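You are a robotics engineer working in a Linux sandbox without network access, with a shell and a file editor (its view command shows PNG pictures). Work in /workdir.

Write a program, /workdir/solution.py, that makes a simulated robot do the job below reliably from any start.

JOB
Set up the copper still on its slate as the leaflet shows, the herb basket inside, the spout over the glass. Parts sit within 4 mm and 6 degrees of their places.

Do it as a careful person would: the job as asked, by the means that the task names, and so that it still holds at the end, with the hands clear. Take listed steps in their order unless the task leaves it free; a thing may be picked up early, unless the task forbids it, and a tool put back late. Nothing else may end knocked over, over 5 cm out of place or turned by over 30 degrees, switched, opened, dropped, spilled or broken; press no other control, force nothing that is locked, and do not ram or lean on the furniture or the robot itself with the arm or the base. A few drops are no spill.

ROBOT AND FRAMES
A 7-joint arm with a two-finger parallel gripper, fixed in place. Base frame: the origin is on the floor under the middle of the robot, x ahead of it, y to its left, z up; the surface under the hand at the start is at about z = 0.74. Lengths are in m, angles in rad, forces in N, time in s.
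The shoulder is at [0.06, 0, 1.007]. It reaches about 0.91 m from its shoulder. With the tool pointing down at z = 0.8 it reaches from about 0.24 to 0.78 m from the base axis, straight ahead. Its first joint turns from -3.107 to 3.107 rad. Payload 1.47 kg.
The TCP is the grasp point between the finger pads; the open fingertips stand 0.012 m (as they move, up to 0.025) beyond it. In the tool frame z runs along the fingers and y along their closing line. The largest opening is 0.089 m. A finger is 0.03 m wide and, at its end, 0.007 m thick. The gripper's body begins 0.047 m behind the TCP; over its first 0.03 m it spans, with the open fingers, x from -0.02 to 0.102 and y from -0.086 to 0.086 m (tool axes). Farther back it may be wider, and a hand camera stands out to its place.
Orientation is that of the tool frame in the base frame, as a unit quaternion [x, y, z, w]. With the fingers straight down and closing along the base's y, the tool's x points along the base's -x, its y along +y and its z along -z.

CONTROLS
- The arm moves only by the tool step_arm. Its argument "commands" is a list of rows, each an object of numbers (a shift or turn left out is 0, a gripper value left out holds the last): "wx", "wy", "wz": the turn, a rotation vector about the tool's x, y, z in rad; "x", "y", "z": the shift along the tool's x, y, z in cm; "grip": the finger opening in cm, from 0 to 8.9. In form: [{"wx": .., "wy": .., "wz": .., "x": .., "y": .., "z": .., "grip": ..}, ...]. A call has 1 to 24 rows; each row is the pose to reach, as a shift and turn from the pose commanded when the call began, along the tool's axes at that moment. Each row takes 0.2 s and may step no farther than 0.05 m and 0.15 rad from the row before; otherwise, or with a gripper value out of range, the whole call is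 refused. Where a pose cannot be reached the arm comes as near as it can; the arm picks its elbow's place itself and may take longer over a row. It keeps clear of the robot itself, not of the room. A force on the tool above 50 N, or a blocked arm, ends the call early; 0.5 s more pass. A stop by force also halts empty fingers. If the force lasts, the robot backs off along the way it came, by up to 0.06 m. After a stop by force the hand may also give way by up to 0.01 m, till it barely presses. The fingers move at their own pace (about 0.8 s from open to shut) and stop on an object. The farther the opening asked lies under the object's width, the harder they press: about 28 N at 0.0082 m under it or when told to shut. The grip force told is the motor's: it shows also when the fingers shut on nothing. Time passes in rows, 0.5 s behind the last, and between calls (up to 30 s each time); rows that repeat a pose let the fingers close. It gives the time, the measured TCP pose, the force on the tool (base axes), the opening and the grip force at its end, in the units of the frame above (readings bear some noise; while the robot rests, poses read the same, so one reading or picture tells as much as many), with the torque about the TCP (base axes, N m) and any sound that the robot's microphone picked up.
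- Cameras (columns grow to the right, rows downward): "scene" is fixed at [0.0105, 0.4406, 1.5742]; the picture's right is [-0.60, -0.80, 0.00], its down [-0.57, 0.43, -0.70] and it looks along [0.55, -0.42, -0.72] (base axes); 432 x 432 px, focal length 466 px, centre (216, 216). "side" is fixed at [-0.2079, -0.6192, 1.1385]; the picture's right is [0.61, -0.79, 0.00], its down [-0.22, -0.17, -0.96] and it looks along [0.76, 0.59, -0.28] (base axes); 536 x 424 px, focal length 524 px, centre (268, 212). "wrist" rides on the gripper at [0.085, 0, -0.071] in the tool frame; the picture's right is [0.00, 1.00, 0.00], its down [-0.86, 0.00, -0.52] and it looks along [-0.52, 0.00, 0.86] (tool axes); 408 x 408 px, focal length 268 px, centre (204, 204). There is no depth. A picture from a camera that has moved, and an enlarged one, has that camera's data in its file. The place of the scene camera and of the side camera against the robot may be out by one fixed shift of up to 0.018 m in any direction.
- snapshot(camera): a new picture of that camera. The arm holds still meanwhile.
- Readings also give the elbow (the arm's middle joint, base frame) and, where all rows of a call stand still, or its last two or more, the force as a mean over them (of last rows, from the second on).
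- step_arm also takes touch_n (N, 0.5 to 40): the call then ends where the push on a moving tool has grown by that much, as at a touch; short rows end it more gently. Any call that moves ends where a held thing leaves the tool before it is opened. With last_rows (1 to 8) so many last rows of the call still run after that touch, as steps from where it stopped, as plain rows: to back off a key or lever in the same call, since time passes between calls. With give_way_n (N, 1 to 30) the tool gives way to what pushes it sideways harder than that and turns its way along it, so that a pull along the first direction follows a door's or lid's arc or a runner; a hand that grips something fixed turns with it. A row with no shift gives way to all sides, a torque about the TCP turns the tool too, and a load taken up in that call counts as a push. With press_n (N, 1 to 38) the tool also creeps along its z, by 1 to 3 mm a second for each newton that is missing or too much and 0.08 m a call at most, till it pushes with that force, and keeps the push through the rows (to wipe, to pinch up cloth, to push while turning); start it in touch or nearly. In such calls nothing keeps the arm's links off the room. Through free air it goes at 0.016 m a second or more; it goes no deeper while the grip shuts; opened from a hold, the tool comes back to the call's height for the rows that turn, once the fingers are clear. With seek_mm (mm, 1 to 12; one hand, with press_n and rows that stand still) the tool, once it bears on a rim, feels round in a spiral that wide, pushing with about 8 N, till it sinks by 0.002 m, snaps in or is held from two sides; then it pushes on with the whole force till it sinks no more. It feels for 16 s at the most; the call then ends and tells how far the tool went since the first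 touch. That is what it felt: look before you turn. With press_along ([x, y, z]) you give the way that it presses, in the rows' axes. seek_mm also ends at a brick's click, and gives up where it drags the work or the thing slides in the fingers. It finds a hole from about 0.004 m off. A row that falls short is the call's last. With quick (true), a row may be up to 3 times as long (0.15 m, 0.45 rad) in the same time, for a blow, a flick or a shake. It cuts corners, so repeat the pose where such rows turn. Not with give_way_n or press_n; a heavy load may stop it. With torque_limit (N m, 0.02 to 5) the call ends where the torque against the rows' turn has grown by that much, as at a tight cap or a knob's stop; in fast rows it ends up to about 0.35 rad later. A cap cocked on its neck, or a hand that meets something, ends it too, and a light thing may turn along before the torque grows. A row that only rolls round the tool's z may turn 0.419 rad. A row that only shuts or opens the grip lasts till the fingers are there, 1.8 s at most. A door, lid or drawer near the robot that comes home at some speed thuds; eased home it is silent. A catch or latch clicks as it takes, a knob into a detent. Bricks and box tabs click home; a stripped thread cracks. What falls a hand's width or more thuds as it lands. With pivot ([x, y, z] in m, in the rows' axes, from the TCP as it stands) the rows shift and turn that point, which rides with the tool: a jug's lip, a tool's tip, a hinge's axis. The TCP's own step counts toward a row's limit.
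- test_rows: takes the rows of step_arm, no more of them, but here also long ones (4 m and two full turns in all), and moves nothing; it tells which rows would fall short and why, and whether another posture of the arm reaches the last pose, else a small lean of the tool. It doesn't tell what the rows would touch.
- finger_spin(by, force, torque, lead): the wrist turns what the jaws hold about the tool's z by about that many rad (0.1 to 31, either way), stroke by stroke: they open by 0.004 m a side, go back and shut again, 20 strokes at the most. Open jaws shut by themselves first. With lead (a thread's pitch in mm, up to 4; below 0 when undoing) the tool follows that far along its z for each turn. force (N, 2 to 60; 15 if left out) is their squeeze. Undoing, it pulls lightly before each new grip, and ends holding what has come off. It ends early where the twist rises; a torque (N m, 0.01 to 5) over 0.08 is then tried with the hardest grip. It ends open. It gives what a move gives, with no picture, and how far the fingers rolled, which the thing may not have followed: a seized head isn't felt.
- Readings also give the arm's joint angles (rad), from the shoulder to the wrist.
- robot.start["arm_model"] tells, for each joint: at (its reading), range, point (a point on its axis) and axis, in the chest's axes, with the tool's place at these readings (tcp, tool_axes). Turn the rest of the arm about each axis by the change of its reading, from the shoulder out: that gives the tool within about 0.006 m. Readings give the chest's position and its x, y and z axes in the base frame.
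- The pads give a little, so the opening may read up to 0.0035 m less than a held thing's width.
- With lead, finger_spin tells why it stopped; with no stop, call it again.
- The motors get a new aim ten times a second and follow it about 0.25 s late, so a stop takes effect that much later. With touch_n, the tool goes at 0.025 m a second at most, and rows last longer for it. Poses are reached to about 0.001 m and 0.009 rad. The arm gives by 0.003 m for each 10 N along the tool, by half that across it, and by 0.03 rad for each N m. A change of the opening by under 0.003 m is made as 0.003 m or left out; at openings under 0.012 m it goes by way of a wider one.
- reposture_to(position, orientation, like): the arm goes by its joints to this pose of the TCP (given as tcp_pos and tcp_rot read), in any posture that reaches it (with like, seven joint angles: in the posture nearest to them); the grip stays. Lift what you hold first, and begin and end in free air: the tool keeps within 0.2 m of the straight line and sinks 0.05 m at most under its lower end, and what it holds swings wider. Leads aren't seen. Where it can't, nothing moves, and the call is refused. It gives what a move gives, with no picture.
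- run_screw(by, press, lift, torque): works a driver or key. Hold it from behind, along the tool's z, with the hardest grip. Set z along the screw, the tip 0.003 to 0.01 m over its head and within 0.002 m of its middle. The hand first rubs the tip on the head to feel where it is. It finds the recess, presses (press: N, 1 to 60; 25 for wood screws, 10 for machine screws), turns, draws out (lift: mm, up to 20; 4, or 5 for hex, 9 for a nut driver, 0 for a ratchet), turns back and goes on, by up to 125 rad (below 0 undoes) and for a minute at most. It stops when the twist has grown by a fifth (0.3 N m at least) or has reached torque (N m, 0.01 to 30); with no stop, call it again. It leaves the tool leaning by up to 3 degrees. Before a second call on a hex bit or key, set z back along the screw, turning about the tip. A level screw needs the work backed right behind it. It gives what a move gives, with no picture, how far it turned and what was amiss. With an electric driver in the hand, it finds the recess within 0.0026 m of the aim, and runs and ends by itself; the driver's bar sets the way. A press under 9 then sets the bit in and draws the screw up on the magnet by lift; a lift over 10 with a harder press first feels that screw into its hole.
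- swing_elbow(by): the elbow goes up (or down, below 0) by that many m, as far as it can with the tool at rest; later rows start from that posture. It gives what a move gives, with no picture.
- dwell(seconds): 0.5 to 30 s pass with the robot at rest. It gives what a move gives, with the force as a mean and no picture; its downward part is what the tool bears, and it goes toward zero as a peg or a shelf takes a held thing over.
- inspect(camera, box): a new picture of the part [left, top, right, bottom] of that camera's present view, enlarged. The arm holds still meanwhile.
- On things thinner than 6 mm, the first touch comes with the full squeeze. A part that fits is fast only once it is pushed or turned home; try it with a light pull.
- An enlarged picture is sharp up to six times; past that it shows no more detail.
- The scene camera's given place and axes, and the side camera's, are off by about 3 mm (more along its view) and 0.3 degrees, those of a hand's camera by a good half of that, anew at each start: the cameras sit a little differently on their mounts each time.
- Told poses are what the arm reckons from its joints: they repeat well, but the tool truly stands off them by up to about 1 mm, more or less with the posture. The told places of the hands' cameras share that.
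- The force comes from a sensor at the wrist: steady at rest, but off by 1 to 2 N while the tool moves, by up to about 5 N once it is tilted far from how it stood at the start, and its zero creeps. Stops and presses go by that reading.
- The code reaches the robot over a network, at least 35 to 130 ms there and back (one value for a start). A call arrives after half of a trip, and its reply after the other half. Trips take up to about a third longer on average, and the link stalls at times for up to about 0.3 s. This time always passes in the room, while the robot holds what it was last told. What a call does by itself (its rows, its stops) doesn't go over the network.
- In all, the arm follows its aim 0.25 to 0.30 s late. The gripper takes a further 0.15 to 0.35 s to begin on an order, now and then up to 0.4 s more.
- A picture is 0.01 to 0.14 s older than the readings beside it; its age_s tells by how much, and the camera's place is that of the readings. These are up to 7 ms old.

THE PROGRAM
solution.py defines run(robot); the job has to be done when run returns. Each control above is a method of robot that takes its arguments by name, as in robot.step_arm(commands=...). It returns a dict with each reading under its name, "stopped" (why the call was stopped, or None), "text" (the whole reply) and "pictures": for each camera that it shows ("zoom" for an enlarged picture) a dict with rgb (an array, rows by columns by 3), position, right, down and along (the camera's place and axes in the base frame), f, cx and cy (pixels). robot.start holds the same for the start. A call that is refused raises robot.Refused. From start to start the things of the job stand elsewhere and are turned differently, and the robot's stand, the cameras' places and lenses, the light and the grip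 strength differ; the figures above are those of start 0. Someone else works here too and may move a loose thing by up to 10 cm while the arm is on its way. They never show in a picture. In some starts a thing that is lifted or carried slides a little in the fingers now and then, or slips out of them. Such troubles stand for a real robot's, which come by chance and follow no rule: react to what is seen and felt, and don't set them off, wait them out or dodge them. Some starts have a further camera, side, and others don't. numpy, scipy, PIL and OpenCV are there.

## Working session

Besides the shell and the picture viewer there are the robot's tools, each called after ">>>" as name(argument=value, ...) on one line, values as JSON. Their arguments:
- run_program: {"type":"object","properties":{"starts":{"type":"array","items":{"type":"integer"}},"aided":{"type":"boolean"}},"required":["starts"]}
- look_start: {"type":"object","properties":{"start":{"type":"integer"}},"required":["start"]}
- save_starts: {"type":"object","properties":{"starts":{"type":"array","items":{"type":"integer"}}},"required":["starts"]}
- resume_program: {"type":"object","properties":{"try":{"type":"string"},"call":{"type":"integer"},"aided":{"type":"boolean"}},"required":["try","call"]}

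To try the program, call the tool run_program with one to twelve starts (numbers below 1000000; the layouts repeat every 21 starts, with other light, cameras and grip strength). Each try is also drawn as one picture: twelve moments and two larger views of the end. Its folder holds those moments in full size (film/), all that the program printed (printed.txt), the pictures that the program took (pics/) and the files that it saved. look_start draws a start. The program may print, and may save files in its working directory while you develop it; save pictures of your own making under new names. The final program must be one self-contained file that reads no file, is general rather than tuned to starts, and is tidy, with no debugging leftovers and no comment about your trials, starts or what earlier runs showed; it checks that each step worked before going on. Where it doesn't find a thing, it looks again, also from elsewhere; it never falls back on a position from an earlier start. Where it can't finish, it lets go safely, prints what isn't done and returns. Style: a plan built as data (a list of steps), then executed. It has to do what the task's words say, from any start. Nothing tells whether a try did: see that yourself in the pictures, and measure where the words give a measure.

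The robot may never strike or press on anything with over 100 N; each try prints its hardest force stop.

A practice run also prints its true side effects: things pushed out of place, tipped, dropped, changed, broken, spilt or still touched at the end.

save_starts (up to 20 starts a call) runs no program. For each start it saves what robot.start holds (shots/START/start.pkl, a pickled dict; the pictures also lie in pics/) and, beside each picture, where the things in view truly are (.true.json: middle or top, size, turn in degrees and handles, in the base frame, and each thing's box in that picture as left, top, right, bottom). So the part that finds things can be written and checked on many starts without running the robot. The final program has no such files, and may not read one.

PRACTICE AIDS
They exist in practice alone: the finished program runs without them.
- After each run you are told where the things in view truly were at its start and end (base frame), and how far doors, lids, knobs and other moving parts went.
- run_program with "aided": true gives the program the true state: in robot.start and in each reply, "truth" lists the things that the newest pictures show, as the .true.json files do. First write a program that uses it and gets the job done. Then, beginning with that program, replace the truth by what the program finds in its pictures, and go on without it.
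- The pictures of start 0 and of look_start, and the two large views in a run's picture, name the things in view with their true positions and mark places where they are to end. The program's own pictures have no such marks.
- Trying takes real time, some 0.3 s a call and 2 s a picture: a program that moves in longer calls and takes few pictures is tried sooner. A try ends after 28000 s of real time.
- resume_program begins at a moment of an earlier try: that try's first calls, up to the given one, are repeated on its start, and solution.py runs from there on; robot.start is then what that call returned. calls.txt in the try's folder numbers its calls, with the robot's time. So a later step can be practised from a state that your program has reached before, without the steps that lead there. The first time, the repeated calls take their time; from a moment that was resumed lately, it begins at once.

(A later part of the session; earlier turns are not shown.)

```bash
kill -- -$(cat /tmp/bash_jobs.1000/55c9b8116f86/pid) 2>/dev/null; ps aux | grep python | head; cd /workdir; ls; ls src; wc -l src/*.py; cat src/m1*.py
```

```text
agent     2863 99.9  0.0      0     0 ?        Z    22:12   8:48 [python3.13] <defunct>
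agent     2998  0.0  0.0   4320  2704 ?        S    22:21   0:00 grep python
dev
lay.py
pics
runs
shots
solution.py
src
src_v11
start0
build.py
dbg.py
ed.py
m1.py
m2.py
m3.py
m4.py
m5.py
m6.py
m7.py
t_cal.py
t_cal2.py
t_depth.py
t_find.py
t_g1.py
t_hough.py
t_leaf.py
t_lie.py
t_plan.py
t_prof.py
t_stat.py
t_sv.py
t_txt.py
tail.py
   14 src/build.py
   28 src/dbg.py
    4 src/ed.py
  274 src/m1.py
  137 src/m2.py
  140 src/m3.py
  237 src/m4.py
  206 src/m5.py
  190 src/m6.py
  403 src/m7.py
   47 src/t_cal.py
   10 src/t_cal2.py
   15 src/t_depth.py
   14 src/t_find.py
   19 src/t_g1.py
   25 src/t_hough.py
   24 src/t_leaf.py
    9 src/t_lie.py
   27 src/t_plan.py
    7 src/t_prof.py
   13 src/t_stat.py
    5 src/t_sv.py
    4 src/t_txt.py
   65 src/tail.py
 1917 total
"""Sets up the copper still on its slate, in the order of the leaflet.

Every thing on the table is known as a solid model. The hand's camera finds the things by
matching these models, and measures each part and its seat again just before they meet.
Lengths are in metres, apart from the model tables, which are in millimetres.
"""
import functools
import itertools
from dataclasses import dataclass, replace

import cv2
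import numpy as np
from scipy.spatial import ConvexHull
from scipy.spatial.transform import Rotation

TABLE = 0.74
MM = 1e-3
DEGREE = np.pi / 180
FULL_TURN = 2 * np.pi
X, Y, Z = np.eye(3)


# ---------------------------------------------------------------- poses

def unit(v):
    return v / (np.linalg.norm(v, axis=-1, keepdims=True) + 1e-12)


def turn(vector):
    return cv2.Rodrigues(np.asarray(vector, float))[0]


def turn_vector(matrix):
    return Rotation.from_matrix(matrix).as_rotvec()


def wrapped(angle, period=FULL_TURN):
    return (angle + period / 2) % period - period / 2


def pose(position=(0, 0, 0), axes=np.eye(3)):
    T = np.eye(4)
    T[:3, :3], T[:3, 3] = axes, position
    return T


def inverse(T):
    return pose(-T[:3, :3].T @ T[:3, 3], T[:3, :3].T)


def carry(T, points):
    return points @ T[:3, :3].T + T[:3, 3]


def shifted(T, shift):
    return pose(T[:3, 3] + shift, T[:3, :3])


def nudged(T, twist, pivot):
    """T turned by twist[3:] about the pivot and shifted by twist[:3]."""
    R = turn(twist[3:])
    return pose(pivot + twist[:3] + R @ (T[:3, 3] - pivot), R @ T[:3, :3])


def heading(T):
    return np.arctan2(T[1, 0] - T[0, 1], T[0, 0] + T[1, 1])


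def lean(T):
    return np.arccos(np.clip(T[2, 2], -1, 1))


def upright(position, yaw=0.0):
    return pose(position, turn(Z * yaw))


def circle(count):
    angles = (np.arange(count) + 0.5) * FULL_TURN / count
    return np.c_[np.cos(angles), np.sin(angles), np.zeros(count)]


def between(a, b, spacing):
    """Evenly spread points on the line from a to b."""
    count = max(1, round(np.linalg.norm(b - a) / spacing))
    return a + ((np.arange(count) + 0.5) / count)[:, None] * (b - a)


# ---------------------------------------------------------------- solids
# A solid gives its signed distance from points, its skin (points and normals)
# and the edges that an eye sees on it (points and directions).

class Turned:
    """A solid of revolution; its outline (r, z) runs out along the bottom, up, and back in."""
    CELL = 0.25 * MM
    RIM = 12 * MM

    def __init__(self, colour, outline, at=(0, 0)):
        self.colour = colour
        self.at = np.array([*at, 0]) * MM
        self.corners = np.array(outline, float) * MM
        self.ends = np.roll(self.corners, -1, axis=0)
        self.normals = unit(self.ends - self.corners)[:, ::-1] * [1, -1]
        self.on_axis = (self.corners[:, 0] == 0) & (self.ends[:, 0] == 0)
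        lengths = np.linalg.norm(self.ends - self.corners, axis=1)
        rounded = np.minimum(lengths, np.roll(lengths, 1)) > 4.5 * MM
        bends = (self.normals * np.roll(self.normals, 1, axis=0)).sum(1)
        self.sharp = bends < np.where(rounded, 0.7, 0.93)
        self.table = None

    def tabulate(self):
        self.low = np.array([0, self.corners[:, 1].min() - self.RIM])
        shape = ((self.corners.max(0) + self.RIM - self.low) / self.CELL).astype(int) + 1
        cells = np.indices(shape).transpose(1, 2, 0) * self.CELL + self.low
        gap, inside = np.full(shape, np.inf), np.zeros(shape, bool)
        for a, b in zip(self.corners[~self.on_axis], self.ends[~self.on_axis]):
            share = np.clip((cells - a) @ (b - a) / ((b - a) @ (b - a)), 0, 1)
            gap = np.minimum(gap, np.linalg.norm(cells - a - share[..., None] * (b - a), axis=-1))
            if a[1] != b[1]:
                r = a[0] + (cells[..., 1] - a[1]) * (b[0] - a[0]) / (b[1] - a[1])
                inside ^= ((a[1] > cells[..., 1]) != (b[1] > cells[..., 1])) & (cells[..., 0] < r)
        self.table = np.where(inside, -gap, gap)

    def distance(self, points):
        if self.table is None:
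            self.tabulate()
        i = np.hypot(points[..., 0] - self.at[0], points[..., 1] - self.at[1]) / self.CELL
        j = (points[..., 2] - self.low[1]) / self.CELL
        ii, jj = np.minimum(i, self.table.shape[0] - 1), np.clip(j, 0, self.table.shape[1] - 1)
        inner = self.table[(ii + 0.5).astype(int), (jj + 0.5).astype(int)]
        beyond = np.hypot(i - ii, j - jj) * self.CELL
        return np.where(beyond > 0, np.maximum(np.hypot(inner, beyond), beyond + self.RIM), inner)

    def skin(self, spacing):
        for a, b, n in zip(*(v[~self.on_axis] for v in (self.corners, self.ends, self.normals))):
            for r, z in between(a, b, spacing):
                ring = circle(max(4, round(FULL_TURN * r / spacing)))
                yield self.at + ring * r + Z * z, ring * n[0] + Z * n[1]

    def edges(self, eye, spacing):
        eye = eye - self.at
        for k, (r, z) in enumerate(self.corners):
            if r == 0:
                continue
            ring = circle(max(12, round(FULL_TURN * r / spacing)))
            sight = eye - (ring * r + Z * z)
            before, after = (((ring * n[0] + Z * n[1]) * sight).sum(1) > 0
                             for n in (self.normals[k - 1], self.normals[k]))
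            ring = ring[before | after if self.sharp[k] else before != after]
            yield self.at + ring * r + Z * z, np.cross(Z, ring)
        for a, b, n in zip(self.corners, self.ends, self.normals):
            cosine = (n[0] * a[0] + n[1] * (a[1] - eye[2])) / (n[0] * np.hypot(*eye[:2]) + 1e-12)
            if abs(cosine) < 1 and a[0] > 0:
                for side in (-1, 1):
                    angle = np.arctan2(eye[1], eye[0]) + side * np.arccos(cosine)
                    plane = np.array([[np.cos(angle), np.sin(angle), 0], Z])
                    points = between(a, b, spacing) @ plane
                    yield self.at + points, np.tile(unit(b - a) @ plane, (len(points), 1))


class Tube:
    """A round tube along a path of points (x, z) in the plane y = 0."""

    def __init__(self, colour, radius, path):
        self.colour, self.radius = colour, radius * MM
        points = np.insert(np.array(path, float), 1, 0, axis=1) * MM
        self.runs = list(zip(points, points[1:]))

    def distance(self, points):
        gap = np.inf
        for a, b in self.runs:
            share = np.clip((points - a) @ (b - a) / ((b - a) @ (b - a)), 0, 1)
            gap = np.minimum(gap, np.linalg.norm(points - a - share[..., None] * (b - a), axis=-1))
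        return gap - self.radius

    def skin(self, spacing):
        for a, b in self.runs:
            ring = circle(8)[:, :2] @ np.array([Y, np.cross(unit(b - a), Y)])
            for middle in between(a, b, spacing):
                yield middle + ring * self.radius, ring

    def edges(self, eye, spacing):
        for a, b in self.runs:
            middles = between(a, b, spacing)
            across = unit(np.cross(b - a, eye - middles)) * self.radius
            for side in (-1, 1):
                yield middles + side * across, np.tile(unit(b - a), (len(middles), 1))


class Block:
    """A box between two corners, in a frame of its own if one is given."""

    def __init__(self, colour, low, high, frame=np.eye(4)):
        self.colour = colour
        self.half = (np.array(high) - low) * MM / 2
        self.frame = frame @ pose((np.array(high) + low) * MM / 2)

    def distance(self, points):
        over = abs((points - self.frame[:3, 3]) @ self.frame[:3, :3]) - self.half
        return np.linalg.norm(np.maximum(over, 0), axis=-1) + np.minimum(over.max(-1), 0)

    def skin(self, spacing):
        for axis, side in itertools.product(range(3), (-1, 1)):
            spans = [np.linspace(-h, h, int(np.ceil(2 * h / spacing)) + 1) for h in self.half]
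            spans[axis] = [side * self.half[axis]]
            points = np.stack(np.meshgrid(*spans), -1).reshape(-1, 3)
            yield carry(self.frame, points), np.tile(side * self.frame[:3, axis], (len(points), 1))

    def edges(self, eye, spacing):
        eye = carry(inverse(self.frame), eye)
        for axis, sides in itertools.product(range(3), itertools.product((-1, 1), repeat=2)):
            signs = np.insert(sides, axis, 0)
            if (signs * eye > self.half).any():
                reach = np.eye(3)[axis] * self.half
                points = between(signs * self.half - reach, signs * self.half + reach, spacing)
                yield carry(self.frame, points), np.tile(self.frame[:3, axis], (len(points), 1))


class Shape:
    """A rigid thing made of solids, its body first; those not turned about its z axis are its marks.

    It looks the same after a turn about z by its period (0: by any turn)."""

    def __init__(self, solids, period=0.0, spacing=3 * MM):
        self.solids, self.period = solids, period
        self.marks = [solid for solid in solids if not isinstance(solid, Turned) or solid.at.any()]
        self.round = solids[0] not in self.marks
        patches = [(p, n, [s.colour] * len(p)) for s in solids for p, n in s.skin(spacing)]
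        points, normals, colours = (np.concatenate(column) for column in zip(*patches))
        outside = self.distance(points + normals * 0.4 * MM) > 0
        self.points, self.normals, self.colours = points[outside], normals[outside], colours[outside]
        self.low, self.high = points.min(0), points.max(0)
        self.middle = (self.low + self.high) / 2
        if self.round:
            self.middle[:2] = 0
        self.radius = np.linalg.norm(points - self.middle, axis=1).max()

    def distance(self, points):
        return np.min([solid.distance(points) for solid in self.solids], axis=0)

    def rests(self):
        """The poses in which the shape can stand or lie on the table, upright first."""
        planes, centre = ConvexHull(self.points).equations, self.points.mean(0)
        found = [upright(Z * TABLE)]
        for *down, offset in planes[np.argsort(-planes @ np.r_[centre, 1])]:
            foot = centre - np.multiply(down, centre @ down + offset)
            T = pose(Z * (TABLE - offset), Rotation.align_vectors([-Z], [down])[0].as_matrix())
            known = any(abs(lean(T) - lean(U)) < 0.2 and (self.round or T[2, :3] @ U[2, :3] > 0.9) for U in found)
            if not known and (planes @ np.r_[foot, 1]).max() < 0.2 * MM:
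                found.append(T)
        return found

    def hides(self, points, eye):
        """Which of the points this shape hides from the eye (both in the shape's frame)."""
        rays = unit(eye - points)
        nearest = ((self.middle - points) * rays).sum(1)
        miss = np.linalg.norm(points + rays * nearest[:, None] - self.middle, axis=1)
        half = np.sqrt(np.maximum(self.radius ** 2 - miss ** 2, 0))
        reach = np.maximum(nearest - half, 0.8 * MM)
        end = np.minimum(nearest + half, np.linalg.norm(eye - points, axis=1))
        hidden, live = np.zeros(len(points), bool), np.flatnonzero(reach < end)
        while len(live):
            gap = self.distance(points[live] + rays[live] * reach[live, None])
            hidden[live] = gap < -0.25 * MM
            reach[live] += np.maximum(gap, 1.2 * MM)
            live = live[~hidden[live] & (reach[live] < end[live])]
        return hidden

    def edges(self, eye, spacing, marks_only=False):
        """Points and directions of the edges that show from the eye."""
        solids = self.marks if marks_only else self.solids
        found = [edge for solid in solids for edge in solid.edges(eye, spacing)]
        points, directions = (np.concatenate(column) for column in zip(*found))
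        shown = ~self.hides(points, eye)
        return points[shown], directions[shown]
```

```bash
cd /workdir/src; cat m2*.py m3*.py
```

```text
from m1 import *
# ---------------------------------------------------------------- the still and what stands by it

def rod(colour, radius, low, high, at=(0, 0)):
    return Turned(colour, [(0, low), (radius, low), (radius, high), (0, high)], at)


def peg(colour, radius, low, high, at=(0, 0)):
    """A rod with a tapered foot."""
    return Turned(colour, [(0, low), (radius - 1.6, low), (radius, low + 3.7), (radius, high), (0, high)], at)


def collar(colour, radius, bore, low, high, at=(0, 0)):
    """A ring with a chamfered mouth."""
    return Turned(colour, [(bore, low), (radius, low), (radius, high), (bore + 1.3, high),
                           (bore, high - 1.6)], at)


def panel(colour, left, bottom, right, top):
    """A rectangle printed on the leaflet."""
    return Block(colour, (left, -0.1, bottom), (right, 0, top), SHEET)


SHEET = pose((0, -92 * MM, 4 * MM), turn(X * -29 * DEGREE))
LEGS = 45.5 * np.array([(0, 1), (-0.866, -0.5), (0.866, -0.5)])

SHAPES = {
    'slate': Shape([
        Block('slate', (-144, -64.3, 0), (144, 64.3, 18)),
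        collar('brass', 24.45, 20.65, 18, 24, (-80, 0)),
        collar('brass', 22.45, 18.6, 18, 24, (106, 0)),
        *[collar('brass', 8, 4.05, 18, 29, leg + (-80, 0)) for leg in LEGS],
        rod('copper', 34, 18, 68, (40, 0)),
        collar('brass', 34, 28.75, 68, 77, (40, 0))], FULL_TURN, 5 * MM),
    'holder': Shape([
        Block('wood', (-19.7, -24.7, 0), (189.8, 24.7, 11.7)),
        collar('wood', 11.8, 5.6, 11.7, 67),
        collar('wood', 11.8, 5.6, 11.7, 30, (120, 0)),
        collar('wood', 7.9, 3.2, 11.7, 33, (170, 0))], FULL_TURN, 5 * MM),
    'leaflet': Shape([
        Block('paper', (-210, 0, 0), (210, 4, 297), SHEET),
        panel('paper', -202, 6, 202, 94), panel('paper', -202, 181, 202, 268),
        panel('paper', -101, 6, 0, 268), panel('paper', 101, 6, 202, 268),
        panel('slate', 108, 23, 198, 63)], FULL_TURN, 10 * MM),
    'burner': Shape([
        Turned('brass', [(0, 0), (18.4, 0), (19.85, 1.5), (19.85, 20), (7.9, 27), (6, 27), (6, 31), (0, 31)]),
        Turned('pale', [(0, 31), (3, 31), (3.55, 37), (0, 37)])]),
    'glass': Shape([
        Turned('glass', [(0, 0), (16.6, 0), (18.1, 2.3), (19.9, 42.2), (21, 43.2), (20, 44.3), (18.9, 43.2),
                         (16, 6.3), (0, 6.3)])]),
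    'trivet': Shape([
        collar('iron', 42.25, 36.8, 42, 56),
        *[peg('iron', 3.4, 0, 54, leg) for leg in LEGS]], FULL_TURN / 3),
    'boiler': Shape([
        Turned('copper', [(0, 0), (30, 0), (35.3, 4), (35.3, 9), (41.7, 10), (45.8, 19), (46.5, 28), (45.5, 37),
                          (42.1, 45), (34.3, 54), (25, 60), (25, 63), (28.9, 63), (28.9, 66), (25, 66),
                          (24.9, 77), (24.2, 78), (21.3, 78), (21.3, 4), (0, 4)])]),
    'basket': Shape([
        Turned('steel', [(0, 0), (17.6, 0), (20.65, 3), (20.65, 34), (0, 34)]),
        rod('pale', 23.7, 34, 36),
        Turned('herb', [(0, 36), (19.9, 36), (13, 37.7), (0, 37.7)]),
        Turned('pale', [(0, 37.7), (6, 37.7), (6, 52.8), (4.5, 54.8), (0, 54.8)])]),
    'dome': Shape([
        Turned('copper', [(0, 20), (25.8, 20), (25.8, 0), (28.9, 0), (28.9, 14), (33.5, 21), (35.75, 29),
                          (33.5, 37), (24.35, 46), (9.5, 53.5), (9.5, 72), (6.85, 72), (5.55, 70.3),
                          (5.55, 22), (0, 22)])]),
    'pot': Shape([
        Turned('copper', [(0, 0), (26, 0), (27.9, 2), (27.9, 70), (29.1, 71.5), (28, 73), (26.5, 71.5),
                          (0, 71.5)]),
        collar('copper', 9.6, 5.5, 60, 95),
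        Tube('brass', 2.5, [(27, 20.9), (56.8, 17.1), (58.8, 14.6), (61.4, 6.5)])], FULL_TURN),
    'pipe': Shape([
        peg('copper', 4.95, 0, 14, (120, 0)), rod('brass', 8.45, 14, 18, (120, 0)),
        peg('copper', 4.95, 37, 51), rod('brass', 8.45, 51, 55),
        rod('copper', 7, 55, 73), collar('brass', 7, 3, 73, 93),
        Tube('copper', 4.95, [(4, 63.3), (33, 76.1), (39, 77.8), (46, 78), (100, 67.35), (108, 64.4),
                              (114, 60.3), (117.1, 55), (120, 47), (120, 18)])], FULL_TURN),
    'thermometer': Shape([
        Turned('steel', [(0, 0), (1.3, 0), (2.6, 3), (2.6, 17.7), (14.95, 21), (14.95, 31.9), (0, 31.9)]),
        rod('pale', 13, 31, 32),
        Block('red', (1, -0.5, 31), (7.8, 0.5, 32.1), upright((0, 0, 0), 198 * DEGREE))], FULL_TURN),
}


@dataclass(eq=False)
class Thing:
    name: str
    shape: Shape
    pose: np.ndarray

    @property
    def middle(self):
        return carry(self.pose, self.shape.middle)

    @property
    def points(self):
        return carry(self.pose, self.shape.points)

    def moved(self, motion):
        return replace(self, pose=motion @ self.pose)

    def distance(self, points):
        return self.shape.distance(carry(inverse(self.pose), points))

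    def hides(self, points, eye):
        back = inverse(self.pose)
        return self.shape.hides(carry(back, points), carry(back, eye))


# ---------------------------------------------------------------- the hand, in the tool's frame

WIDEST = 0.0889


def fingertip(opening):
    """How far the fingertips stand beyond the TCP."""
    return np.sqrt(0.055 ** 2 - (opening / 2 - 0.009) ** 2) - 0.030


@functools.lru_cache(maxsize=None)
def hand_shape(opening_mm):
    y, z = opening_mm / 2, fingertip(opening_mm * MM) / MM
    finger = [(16, y, y + 7, z - 42, z), (8, y + 7, y + 14, z - 42, z - 8), (15, y + 2, y + 26, z - 58, z - 38),
              (11, y + 2, y + 38, z - 68, z - 48), (7, 20, min(87, y + 51), -90, z - 58)]
    boxes = [((-x, min(side * a, side * b), low), (x, max(side * a, side * b), high))
             for x, a, b, low, high in finger for side in (-1, 1)]
    boxes += [((-24, -52, -100), (30, 52, -46)), ((-45, -52, -250), (45, 52, -100)),
              ((-58, -18, -118), (-24, 18, -80))]
    return Shape([Block('iron', low, high) for low, high in boxes], FULL_TURN, 25 * MM)


CAMERA_SHAPE = Shape([Block('iron', (74, -15, -98), (111, 15, -64)), Block('iron', (35, -6, -127), (80, 6, -85))],
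                     FULL_TURN, 25 * MM)


def hand(tool, opening):
    return Thing('hand', hand_shape(round(opening / MM)), tool)
from m2 import *
# ---------------------------------------------------------------- the arm

SHOULDER = np.array([0.06, 0, 0])
HAND_DOWN = np.diag([1.0, -1, -1])
MOST_TWIST = 160 * DEGREE


class Mishap(Exception):
    """Something went wrong that another go may mend."""


def station(tool):
    """Bearing, radius and height of the tool, its twist against the bearing, and its tilt (x, y)."""
    x, y, z = tool[:3, 3] - SHOULDER
    bearing, axes = np.arctan2(y, x), tool[:3, :3] @ HAND_DOWN
    tilt = turn_vector(turn(-Z * heading(axes)) @ axes)[:2]
    return np.array([bearing, np.hypot(x, y), z, wrapped(heading(axes) - bearing), *tilt])


def tool_at(bearing, radius, height, twist=0.0, tilt_x=0.0, tilt_y=0.0):
    return pose(SHOULDER + [radius * np.cos(bearing), radius * np.sin(bearing), height],
                turn(Z * (bearing + twist)) @ turn([tilt_x, tilt_y, 0]) @ HAND_DOWN)


def apart(a, b):
    """Distance and angle between two poses."""
    return np.linalg.norm(b[:3, 3] - a[:3, 3]), np.linalg.norm(turn_vector(b[:3, :3] @ a[:3, :3].T))


def line(a, b, pace):
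    """Poses on the straight way from a to b."""
    twist = np.r_[b[:3, 3] - a[:3, 3], turn_vector(b[:3, :3] @ a[:3, :3].T)]
    distance, angle = apart(a, b)
    count = int(max(distance / pace, angle / 0.06)) + 1
    return [nudged(a, twist * k / count, a[:3, 3]) for k in range(1, count + 1)]


def arc(a, b, pace):
    """Poses on the way round the shoulder between two stations."""
    change = abs(b - a)
    distance = np.linalg.norm(change[:3] * [max(a[1], b[1]), 1, 1])
    angle = np.hypot(b[0] + b[3] - a[0] - a[3], np.linalg.norm(change[4:]))
    count = int(max(distance / pace, angle / 0.12)) + 1
    return [tool_at(*(a + (b - a) * k / count)) for k in range(1, count + 1)]


def backed(tool, distance):
    return shifted(tool, -tool[:3, 2] * distance)


class Arm:
    """Moves the robot, keeps its latest readings and tells which poses it can take."""

    def __init__(self, robot):
        self.robot = robot
        model, chest = robot.start['arm_model'], np.array(robot.start['chest position'])
        self.model_joints = np.array(model['at'])
        self.model_pivots = np.array(model['point']) + chest
        self.model_axes = unit(np.array(model['axis']))
        self.model_tool = pose(np.array(model['tcp']) + chest,
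                               Rotation.from_matrix(np.array(model['tool_axes']).T).as_matrix())
        self.lowest, self.highest = (np.array(model['range']) + [0.1, -0.1]).T
        self.lowest[3] = 0.68  # keeps the elbow short of straight
        self.note(robot.start)

    def note(self, reply):
        self.tool = pose(reply['tcp_pos'], Rotation.from_quat(reply['tcp_rot']).as_matrix())
        self.joints = np.array(reply['joint angles'])
        self.opening = reply['width']
        self.force = np.array(reply['wrist_force'])
        return reply.get('stopped')

    def forward(self, joints):
        """The tool's pose, and a point and the direction of each joint's axis."""
        motion, pivots, axes = np.eye(4), [], []
        for pivot, axis, angle in zip(self.model_pivots, self.model_axes, joints - self.model_joints):
            pivots.append(carry(motion, pivot))
            axes.append(motion[:3, :3] @ axis)
            R = turn(axis * angle)
            motion = motion @ pose(pivot - R @ pivot, R)
        return motion @ self.model_tool, np.array(pivots), np.array(axes)

    def solve(self, tool):
        """Joint angles with the elbow up that reach the pose, or None."""
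        bearing, _, _, twist, _, _ = station(tool)
        if abs(twist) > MOST_TWIST:
            return None
        joints = np.array([bearing, 0.3, 0, 1.6, 0, 1.3, -twist])
        ease = np.array([1, 1, 0.3, 1, 1, 1, 1])
        misses = [np.inf] * 3
        while True:
            now, pivots, axes = self.forward(joints)
            miss = np.r_[tool[:3, 3] - now[:3, 3], 0.3 * turn_vector(tool[:3, :3] @ now[:3, :3].T)]
            misses.append(np.linalg.norm(miss))
            if misses[-1] < 0.5 * MM:
                return joints
            if misses[-1] > 0.8 * misses[-4]:
                return None
            J = np.vstack([np.cross(axes, now[:3, 3] - pivots).T, 0.3 * axes.T]) * ease
            change = ease * (J.T @ np.linalg.solve(J @ J.T + 1e-4 * np.eye(6), miss))
            joints = np.clip(joints + change * min(1, 0.5 / abs(change).max()), self.lowest, self.highest)

    def follow(self, poses, **options):
        """Goes through the poses; tells why it stopped short, if it did."""
        for first in range(0, len(poses), 24):
            rows = []
            for target in poses[first:first + 24]:
                step = inverse(self.tool) @ target
                values = np.r_[step[:3, 3] * 100, turn_vector(step[:3, :3])]
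                rows.append(dict(zip(('x', 'y', 'z', 'wx', 'wy', 'wz'), values.tolist())))
            stopped = self.note(self.robot.step_arm(commands=rows, **options))
            if stopped:
                return stopped
            if apart(self.tool, target)[0] > 8 * MM:
                return 'the arm fell short of its aim'
        return None

    def move(self, poses, **options):
        stopped = self.follow(poses, **options)
        if stopped:
            raise Mishap(stopped)

    def settle(self, target):
        """Makes up the small miss that a move leaves."""
        for _ in range(3):
            distance, angle = apart(self.tool, target)
            if distance > 0.2 * MM or angle > 0.003:
                self.move(line(self.tool, target, 5 * MM))

    def reposture(self, target):
        self.note(self.robot.reposture_to(
            position=target[:3, 3].tolist(), like=self.solve(target).tolist(),
            orientation=Rotation.from_matrix(target[:3, :3]).as_quat().tolist()))

    def set_opening(self, opening):
        self.note(self.robot.step_arm(commands=[{'grip': float(np.clip(opening, 0, WIDEST)) * 100}]))

    def rest(self):
        self.note(self.robot.dwell(seconds=0.5))
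```

```bash
cd /workdir/src; cat m4.py m5.py
```

```text
from m3 import *
# ---------------------------------------------------------------- measuring in pictures

EDGE_CONTRAST = 0.03
EDGE_NOISE = 0.6 * MM
BY_CHANCE = 0.25
REACHES = np.array([2.0, 1.3, 0.8, 0.5, 0.5]) * MM

# Log tones against the table's (brightness, red over green, green over blue) and their spreads.
COLOURS = {
    'brass': ((-0.50, 0.13, 0.35), (0.40, 0.07, 0.14)),
    'copper': ((-0.65, 0.37, 0.28), (0.45, 0.13, 0.10)),
    'wood': ((-0.88, 0.21, 0.18), (0.25, 0.07, 0.07)),
    'glass': ((-0.22, -0.06, 0.055), (0.20, 0.035, 0.03)),
    'herb': ((-0.63, -0.09, 0.19), (0.25, 0.05, 0.09)),
    'iron': ((-0.88, 0.0, 0.0), (0.28, 0.035, 0.035)),
    'slate': ((-0.80, -0.01, -0.04), (0.22, 0.04, 0.04)),
    'steel': ((-0.15, 0.0, 0.0), (0.45, 0.04, 0.04)),
    'pale': ((0.05, 0.01, 0.02), (0.40, 0.04, 0.05)),
    'paper': ((-0.10, 0.02, 0.03), (0.25, 0.04, 0.04)),
    'red': ((-0.30, 0.30, 0.02), (0.50, 0.30, 0.10)),
}


def sample(image, pixels):
    pixels = pixels.astype(np.float32)
    return cv2.remap(image, pixels[..., 0], pixels[..., 1], cv2.INTER_LINEAR)


class View:
    """A picture of the hand's camera, with the things that may stand in its way."""

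    def __init__(self, picture, camera, screens):
        self.rgb = np.asarray(picture['rgb'], np.float32)
        self.camera, self.screens = camera, screens
        self.f = picture['f']
        self.centre = np.array([picture['cx'], picture['cy']]) - 0.5
        self.size = np.array(self.rgb.shape[1::-1])
        self.tone = cv2.GaussianBlur(np.log(self.rgb + 25), (0, 0), 0.7)
        self.edge_fields = {}

    @property
    def eye(self):
        return self.camera[:3, 3]

    def project(self, points):
        local = (points - self.eye) @ self.camera[:3, :3]
        return self.centre + self.f * local[..., :2] / np.maximum(local[..., 2:], 1e-3)

    def scale(self, point):
        """Pixels to the metre at the point."""
        return self.f / max((point - self.eye) @ self.camera[:3, 2], 0.02)

    def shows(self, thing, points):
        """Which of a thing's points lie in the picture, hidden by no other thing."""
        pixels = self.project(points)
        shown = ((pixels > 4) & (pixels < self.size - 5)).all(1)
        for screen in self.screens:
            if screen.name != thing.name and shown.any():
                shown[shown] = ~screen.hides(points[shown], self.eye)
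        return shown

    def edges(self, thing, spacing, marks_only=False):
        """The thing's edges as they should show: points, their pixels and the normals there."""
        points, directions = thing.shape.edges(carry(inverse(thing.pose), self.eye), spacing, marks_only)
        points, directions = carry(thing.pose, points), directions @ thing.pose[:3, :3].T
        shown = self.shows(thing, points)
        points, directions = points[shown], directions[shown]
        pixels = self.project(points)
        along = unit(self.project(points + directions * 0.1 * MM) - pixels)
        return points, pixels, along[:, ::-1] * [1, -1]

    def likeness(self, colour, table_tone):
        """How well each pixel suits the colour, from 0 to 1."""
        red, green, blue = np.moveaxis(self.tone - table_tone, -1, 0)
        mean, spread = COLOURS[colour]
        off = (np.dstack([(red + green + blue) / 3, red - green, green - blue]) - mean) / spread
        return np.exp(-0.25 * (off ** 2).sum(-1)).astype(np.float32)

    def edge_field(self, blur):
        """Edge strength (0 to 1) times the cosine and the sine of twice the edge's direction."""
        blur = round(max(blur, 0.5) * 2) / 2
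        if blur not in self.edge_fields:
            gx, gy = (cv2.Sobel(self.tone, cv2.CV_32F, *order, scale=1 / 8) for order in ((1, 0), (0, 1)))
            xx, yy, xy = (gx * gx).sum(-1), (gy * gy).sum(-1), (gx * gy).sum(-1)
            both = np.dstack([xx - yy, 2 * xy]) / (xx + yy + EDGE_CONTRAST ** 2)[..., None]
            both = cv2.GaussianBlur(both, (0, 0), blur) * np.hypot(1, blur / 1.2)
            both /= np.hypot(1, np.linalg.norm(both, axis=-1, keepdims=True))
            self.edge_fields[blur] = both.astype(np.float32)
        return self.edge_fields[blur]

    def edge_offsets(self, pixels, normals, reach):
        """For each pixel, how far along its normal the picture's edge lies, and how clear it is."""
        steps = np.arange(-reach - 1.5, reach + 1.6, 0.5)
        along = normals[:, ::-1] * [1, -1]
        across = pixels[:, None] + steps[None, :, None] * normals[:, None]
        tones = sum(sample(self.tone, across + k * along[:, None]) for k in (-2, -1, 0, 1, 2)) / 5
        slope, steps = np.linalg.norm(tones[:, 2:] - tones[:, :-2], axis=-1), steps[2:-2]
        left, middle, right = slope[:, :-2], slope[:, 1:-1], slope[:, 2:]
        clear = middle ** 2 / (middle ** 2 + EDGE_CONTRAST ** 2)
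        merit = np.where((middle >= left) & (middle > right), clear, 0)
        merit = merit * np.sqrt(middle) * np.exp(-0.5 * (steps / (0.5 * reach)) ** 2)
        best = np.arange(len(pixels)), merit.argmax(1)
        bend = np.maximum(2 * middle[best] - left[best] - right[best], 1e-6)
        offsets = steps[best[1]] + np.clip(0.25 * (right[best] - left[best]) / bend, -0.5, 0.5)
        return offsets, np.where(merit[best] > 0, clear[best], 0)

    def edge_terms(self, thing, pivot, reach):
        """Linear terms of a fit: rows by twist about the pivot, misses (in metres) and weights."""
        scale = self.scale(thing.middle)
        points, pixels, normals = self.edges(thing, np.clip(8 / scale, 1 * MM, 6 * MM))
        if not len(points):
            return np.zeros((0, 6)), np.zeros(0), np.zeros(0)
        reach = max(reach * scale, 2.0)
        offsets, clear = self.edge_offsets(pixels, normals, reach)
        moves = [self.project(points + axis * 1e-5) - pixels for axis in (X, Y, Z)]
        pull = np.stack([(move * normals).sum(1) for move in moves], 1) / (1e-5 * scale)
        weights = clear * np.maximum(1 - (offsets / reach) ** 2, 0) ** 2
        return np.c_[pull, np.cross(points - pivot, pull)], offsets / scale, weights


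# A twist is a shift and a turn (six numbers); a motion is the matrix that moves a pose by it.

def shift_by(vector):
    return np.r_[vector, 0, 0, 0]


def turn_by(vector):
    return np.r_[0, 0, 0, vector]


def motion_of(twist, pivot):
    return nudged(np.eye(4), twist, pivot)


def twist_grid(*ranges):
    """All sums of the given twists: each range is (twist, how many times either way)."""
    counts = np.array(list(itertools.product(*(range(-n, n + 1) for _, n in ranges))), float)
    return counts @ np.array([twist for twist, _ in ranges])


def doubled(normals):
    return np.c_[normals[:, 0] ** 2 - normals[:, 1] ** 2, 2 * normals[:, 0] * normals[:, 1]]


def agreement(things, views, twists, pivot, grain, by_chance=BY_CHANCE):
    """For each twist, how well it lays the things' edges on those of the views."""
    turns = Rotation.from_rotvec(twists[:, 3:]).as_matrix()
    total = -1e-3 * np.linalg.norm(twists, axis=1)
    for view, thing in itertools.product(views, things):
        points, _, normals = view.edges(thing, min(thing.shape.radius / 12, 4 * grain))
        if len(points):
            moved = (points - pivot) @ turns.transpose(0, 2, 1) + (pivot + twists[:, None, :3])
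            seen = sample(view.edge_field(0.6 * grain * view.scale(pivot)), view.project(moved))
            total += (seen * doubled(normals)).sum((1, 2)) - by_chance * len(points)
    return total


def search(things, views, twists, pivot, grain):
    """The motion of the twist that agrees best with the views."""
    return motion_of(twists[agreement(things, views, twists, pivot, grain).argmax()], pivot)


def best_spin(thing, views):
    """The motion about its own axis that best explains the legs, spout or needle of a round thing."""
    shape = thing.shape
    if not (shape.round and shape.period):
        return np.eye(4)
    angles = wrapped(np.arange(0, shape.period, 4 * DEGREE), shape.period)
    motions = [motion_of(turn_by(thing.pose[:3, 2] * angle), thing.pose[:3, 3]) for angle in angles]
    total = -1e-3 * abs(angles)
    for view, (k, motion) in itertools.product(views, enumerate(motions)):
        scale = view.scale(thing.middle)
        _, pixels, normals = view.edges(thing.moved(motion), 4 / scale, marks_only=True)
        if len(pixels):
            seen = sample(view.edge_field(0.02 * shape.radius * scale), pixels[None])[0]
            total[k] += ((seen * doubled(normals)).sum(1) - BY_CHANCE).sum()
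    return motions[total.argmax()]


def least_squares(rows, misses, weights, amounts):
    """Improves the amounts, each of which is likely to lie within 1 of zero."""
    weighted = rows.T * weights / EDGE_NOISE ** 2
    return amounts + np.linalg.solve(weighted @ rows + np.eye(len(amounts)), weighted @ misses - amounts)


def refine(things, views, freedom, pivot, start=np.eye(4)):
    """Fits the things as one body. freedom lists twists, each as large as that error is likely.

    Gives their motion and the share of their edges that the pictures confirm."""
    freedom, amounts, motion = np.array(freedom), np.zeros(len(freedom)), start
    pivot = carry(start, pivot)
    for reach in REACHES:
        terms = [view.edge_terms(thing.moved(motion), pivot, reach) for view in views for thing in things]
        rows, misses, weights = (np.concatenate(column) for column in zip(*terms))
        if len(weights) < 15:
            return start, 0.0
        amounts = least_squares(rows @ freedom.T, misses, weights, amounts)
        motion = motion_of(amounts @ freedom, pivot) @ start
    return motion, weights.mean()


def on_table(shift, angle):
    """The freedom of something that stands on a level surface."""
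    return [shift_by(X * shift), shift_by(Y * shift), turn_by(Z * angle)]


def any_way(shift, angle):
    return [shift_by(axis * shift) for axis in (X, Y, Z)] + [turn_by(axis * angle) for axis in (X, Y, Z)]


def sighted(thing, view):
    """The thing as it seems to stand to a camera that may sit amiss, and the share of its edges seen."""
    pivot, ray = thing.middle, unit(thing.middle - view.eye)
    twists = twist_grid((shift_by(X * MM), 7), (shift_by(Y * MM), 7), (shift_by(ray * 2 * MM), 5),
                        (turn_by(Z * 0.5 * DEGREE), 2))
    motion = search([thing], [view], twists, pivot, MM)
    for _ in range(2):
        motion, share = refine([thing], [view], any_way(3 * MM, 0.3 * DEGREE), pivot, motion)
    return thing.moved(motion), share


def calibrate(first, sightings):
    """Finds a standing thing's pose and the camera's error on its mount, from views of several sides.

    Each sighting is a view and the thing as it seems to stand in that view."""
    own, spread = np.array(on_table(10 * MM, 2 * DEGREE)), np.r_[2 * MM, 2 * MM, 5 * MM, [0.2 * DEGREE] * 3]
    terms = []
    for view, thing in sightings:
        rows, misses, weights = view.edge_terms(thing, view.eye, 0)
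        motion, axes = thing.pose @ inverse(first.pose), view.camera[:3, :3]
        misses += rows @ np.r_[carry(motion, view.eye) - view.eye, turn_vector(motion[:3, :3])]
        by_mount = -np.c_[rows[:, :3] @ axes, rows[:, 3:] @ axes] * spread
        rows[:, 3:] += np.cross(view.eye - first.middle, rows[:, :3])
        terms.append((np.c_[rows @ own.T, by_mount], misses, weights * 0.05))  # a view errs as a whole
    amounts = least_squares(*(np.concatenate(column) for column in zip(*terms)), np.zeros(9))
    return motion_of(amounts[:3] @ own, first.middle) @ first.pose, motion_of(amounts[3:] * spread, np.zeros(3))
from m4 import *
# ---------------------------------------------------------------- planning grasps and ways

FAR = 50 * MM
HOVER = 70 * MM
LIFT = 25 * MM
TIGHTEST = 1.5 * MM


class Grip:
    """A round stretch of a part for the fingers: its width, and the two points (x, z) of its axis
    down to which the pads may reach from above and from below."""

    def __init__(self, width, low, high):
        self.width = width * MM
        self.low, self.high = np.insert(np.array([low, high], float), 1, 0, axis=1) * MM
        self.axis = unit(self.high - self.low)
        self.opening = min(self.width + 12 * MM, WIDEST)

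    def grasps(self, part, grain):
        """Tool poses that take the part here, so many degrees apart, each with how shallow it is (0 to 2)."""
        axis = part.pose[:3, :3] @ self.axis
        across = unit(np.cross(axis, Z)) if abs(axis[2]) < 0.99 else part.pose[:3, 1]
        for azimuth, tilt in itertools.product(range(0, 360, grain), range(-75, 76, grain)):
            y = turn(axis * azimuth * DEGREE) @ across
            if abs(y[2]) < 0.55:
                z = turn(y * tilt * DEGREE) @ unit(y * y[2] - Z)
                x = np.cross(y, z)
                end, back = (self.low, axis) if axis @ z < 0.1 else (self.high, -axis)
                corner = z * fingertip(self.width) - x * 15 * MM * np.sign(back @ x)
                for shallow in range(3):
                    # The axis crosses the pads near the corner that leads along it.
                    crossing = z * (fingertip(self.width) - (9 - 2 * shallow) * MM)
                    crossing -= x * np.clip(35 * back @ x, -9, 9) * MM
                    on_pad = crossing + back * ((corner - crossing) @ back - 2 * shallow * MM)
                    yield pose(carry(part.pose, end) - on_pad, np.c_[x, y, z]), shallow


# A second grip serves only to right a fallen part.
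GRIPS = {
    'burner': [Grip(39.7, (0, 10), (0, 14))],
    'glass': [Grip(41.2, (0, 28), (0, 40))],
    'trivet': [Grip(84.3, (0, 41), (0, 53))],
    'boiler': [Grip(50, (0, 68), (0, 75)), Grip(70.6, (0, 0), (0, 8))],
    'basket': [Grip(12, (0, 41), (0, 52)), Grip(41.3, (0, 3), (0, 30))],
    'dome': [Grip(19, (0, 57), (0, 70)), Grip(71.5, (0, 18), (0, 40))],
    'pot': [Grip(56.5, (0, 55), (0, 60))],
    'pipe': [Grip(10, (45, 78.2), (75, 72.3))],
    'thermometer': [Grip(29.7, (0, 21), (0, 29.5)), Grip(5.2, (0, 3), (0, 16))],
}


@dataclass
class Destination:
    """The poses in which a part may be put down somewhere, and how deep it goes in there."""
    poses: list
    depth: float = 0.0
    is_seat: bool = False


def gap(body, things, least=FAR):
    """The distance from the body to the nearest of the things, if it is less than least."""
    for thing in things:
        if np.linalg.norm(thing.middle - body.middle) < thing.shape.radius + body.shape.radius + least:
            points = carry(inverse(body.pose) @ thing.pose, thing.shape.points)
            points = points[((points > body.shape.low - least) & (points < body.shape.high + least)).all(1)]
            least = body.shape.distance(points).min(initial=least)
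    return least


def effort(tool):
    """How awkward a pose is for the arm."""
    *_, twist, tilt_x, tilt_y = station(tool)
    return (np.hypot(tilt_x, tilt_y) / (20 * DEGREE)) ** 2 + (twist / (110 * DEGREE)) ** 2


def crowding(room):
    return 6 * MM / room if room > TIGHTEST else np.inf


def settled(shape, axes, point):
    """The pose with those axes in which the shape touches the table below the point."""
    T = pose(point - axes @ shape.middle, axes)
    return shifted(T, Z * (TABLE - carry(T, shape.points)[:, 2].min()))


def alike(shape, T):
    """The poses in which the shape looks as it does at T."""
    return [T @ upright((0, 0, 0), yaw) for yaw in np.arange(0, FULL_TURN - 1e-6, shape.period or 15 * DEGREE)]


def nearest_alike(part, goal):
    """The pose that looks like the goal and asks the least turn of the part."""
    yaw = heading(inverse(goal) @ part.pose)
    return goal @ upright((0, 0, 0), yaw - wrapped(yaw, part.shape.period) if part.shape.period else yaw)


class Planner:
    """Finds grasps and ways that the arm can reach and that keep clear of the known things."""

    def __init__(self, arm, things):
        self.arm, self.things = arm, things

    def others(self, name):
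        return [thing for thing in self.things.values() if thing.name != name]

    def room(self, tools, opening, things, load=None):
        """The least gap that hand, forearm and load (in the tool's frame) leave; below 0 if out of reach."""
        least = FAR
        for tool in tools:
            bodies = [hand(tool, opening), Thing('camera', CAMERA_SHAPE, tool)]
            for body in bodies + ([load.moved(tool)] if load else []):
                least = min(least, body.points[:, 2].min() - TABLE)
                least = gap(body, things, least) if least > 0 else least
            joints = self.arm.solve(tool) if least > 0 else None
            if joints is None:
                return -1.0
            elbow, _, wrist, flange = self.arm.forward(joints)[1][3:]
            forearm = np.r_[between(elbow, wrist, 0.03), between(wrist, flange, 0.03)]
            clear = [thing.distance(forearm).min() for thing in things] + [forearm[:, 2].min() - TABLE]
            least = min(least, min(clear) - 0.06)
        return least

    def station_room(self, part, grip, tool, rise):
        """The room to come with open fingers, shut them at the tool's pose and rise with the part."""
        others = self.others(part.name)
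        shut = self.room([tool, shifted(tool, Z * rise)], grip.width, others)
        if shut < 0:
            return shut
        return min(shut, self.room([backed(tool, d) for d in np.linspace(0, HOVER, 5)], grip.opening, others))

    @staticmethod
    def fits(part, grip, tool):
        """Whether the hand meets the part with its pads alone."""
        return gap(hand(tool, grip.width + 2 * MM), [part]) > 0.1 * MM and all(
            min(gap(body, [part]) for body in (hand(at, grip.opening), Thing('camera', CAMERA_SHAPE, at))) > TIGHTEST
            for at in (backed(tool, d) for d in np.linspace(0, HOVER, 8)))

    def goal(self, part, grip, grasp, destination, most=np.inf, slack=0.0):
        """The best of the destination's poses for a grasp (the tool in the part's frame), with its cost."""
        best = None
        for cost, k in sorted((effort(goal @ grasp), k) for k, goal in enumerate(destination.poses)):
            if cost >= most - 0.4:
                break
            goal = destination.poses[k]
            cost += crowding(self.station_room(part, grip, goal @ grasp, destination.depth + LIFT) + slack)
            if cost < most:
                best, most = goal, cost
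        return best, most

    def grasp(self, part, destination, grain):
        """The best grip and grasp that bring the part to the destination, or None."""
        best, least = None, np.inf
        spout = part.pose[:3, 0] * (part.name == 'pot')  # should face the camera, which sits along the tool's x
        options = [(effort(tool) + 0.3 * shallow + 10 * rank + 2 * (1 - spout @ tool[:3, 0]), grip, tool)
                   for rank, grip in enumerate(GRIPS[part.name][:1 if destination.is_seat else 2])
                   for tool, shallow in grip.grasps(part, grain)]
        for cost, grip, tool in sorted(options, key=lambda option: option[0]):
            if cost >= least - 0.4:
                break
            cost += crowding(self.station_room(part, grip, tool, LIFT))
            if cost < least and self.fits(part, grip, tool):
                grasp = inverse(part.pose) @ tool
                goal, more = self.goal(part, grip, grasp, destination, least - cost)
                if goal is not None:
                    best, least = (grip, grasp), cost + more
        return best

    def free_spot(self, part):
        """A place on the table with room round it and in easy reach."""
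        spots = np.array([(x, y, TABLE) for x in np.arange(0.32, 0.7, 0.03) for y in np.arange(-0.5, 0.5, 0.03)])
        room = np.min([thing.distance(spots + Z * 15 * MM) for thing in self.others(part.name)], axis=0)
        reach = np.linalg.norm((spots - SHOULDER)[:, :2], axis=1)
        cost = -np.minimum(room, 0.14) + 0.2 * abs(reach - 0.5) + 0.05 * np.linalg.norm(spots - part.middle, axis=1)
        return spots[cost.argmin()]

    def raised(self, place, height):
        """The station at that height, drawn in till the arm reaches it."""
        place = np.r_[place[:2], height, place[3:]]
        while place[1] > 0.4 and self.arm.solve(tool_at(*place)) is None:
            place[1] -= 0.01
        return place

    def way(self, target, opening, load=None):
        """Poses that go up, over everything with room to spare, and down to the target."""
        room = functools.partial(self.room, opening=opening, things=self.others(load and load.name), load=load)
        pace, spare = (25 * MM, 20 * MM) if load else (40 * MM, 40 * MM)
        start, end = station(self.arm.tool), station(target)
        at_ends = min(TIGHTEST, room([self.arm.tool, target]) - MM)
        for height in np.arange(max(start[2], end[2]), 1.25, 0.015):
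            up, over = self.raised(start, height), self.raised(end, height)
            rise, cross, sink = arc(start, up, pace), arc(up, over, pace), arc(over, end, pace)
            if room(rise[-1:] + cross) > spare and room(rise + sink) > at_ends:
                return rise + rise[-1:] + cross + cross[-1:] + sink
        raise Mishap('there is no free way')

    def viewpoints(self, point, distance, mount, twists):
        """For each twist of the hand (in degrees), a free pose from which the camera looks at the point."""
        bearing = np.arctan2(point[1], point[0] - SHOULDER[0])
        for twist in twists:
            for farther, tilt in itertools.product((1, 1.3), (0, 15, 30, 45)):
                axes = turn(Z * bearing) @ turn(-Y * tilt * DEGREE) @ turn(Z * twist * DEGREE) @ HAND_DOWN
                tool = pose(point - axes @ carry(mount, Z * distance * farther), axes)
                if self.room([tool], WIDEST, self.others(None)) > 42 * MM:
                    yield tool
                    break
```

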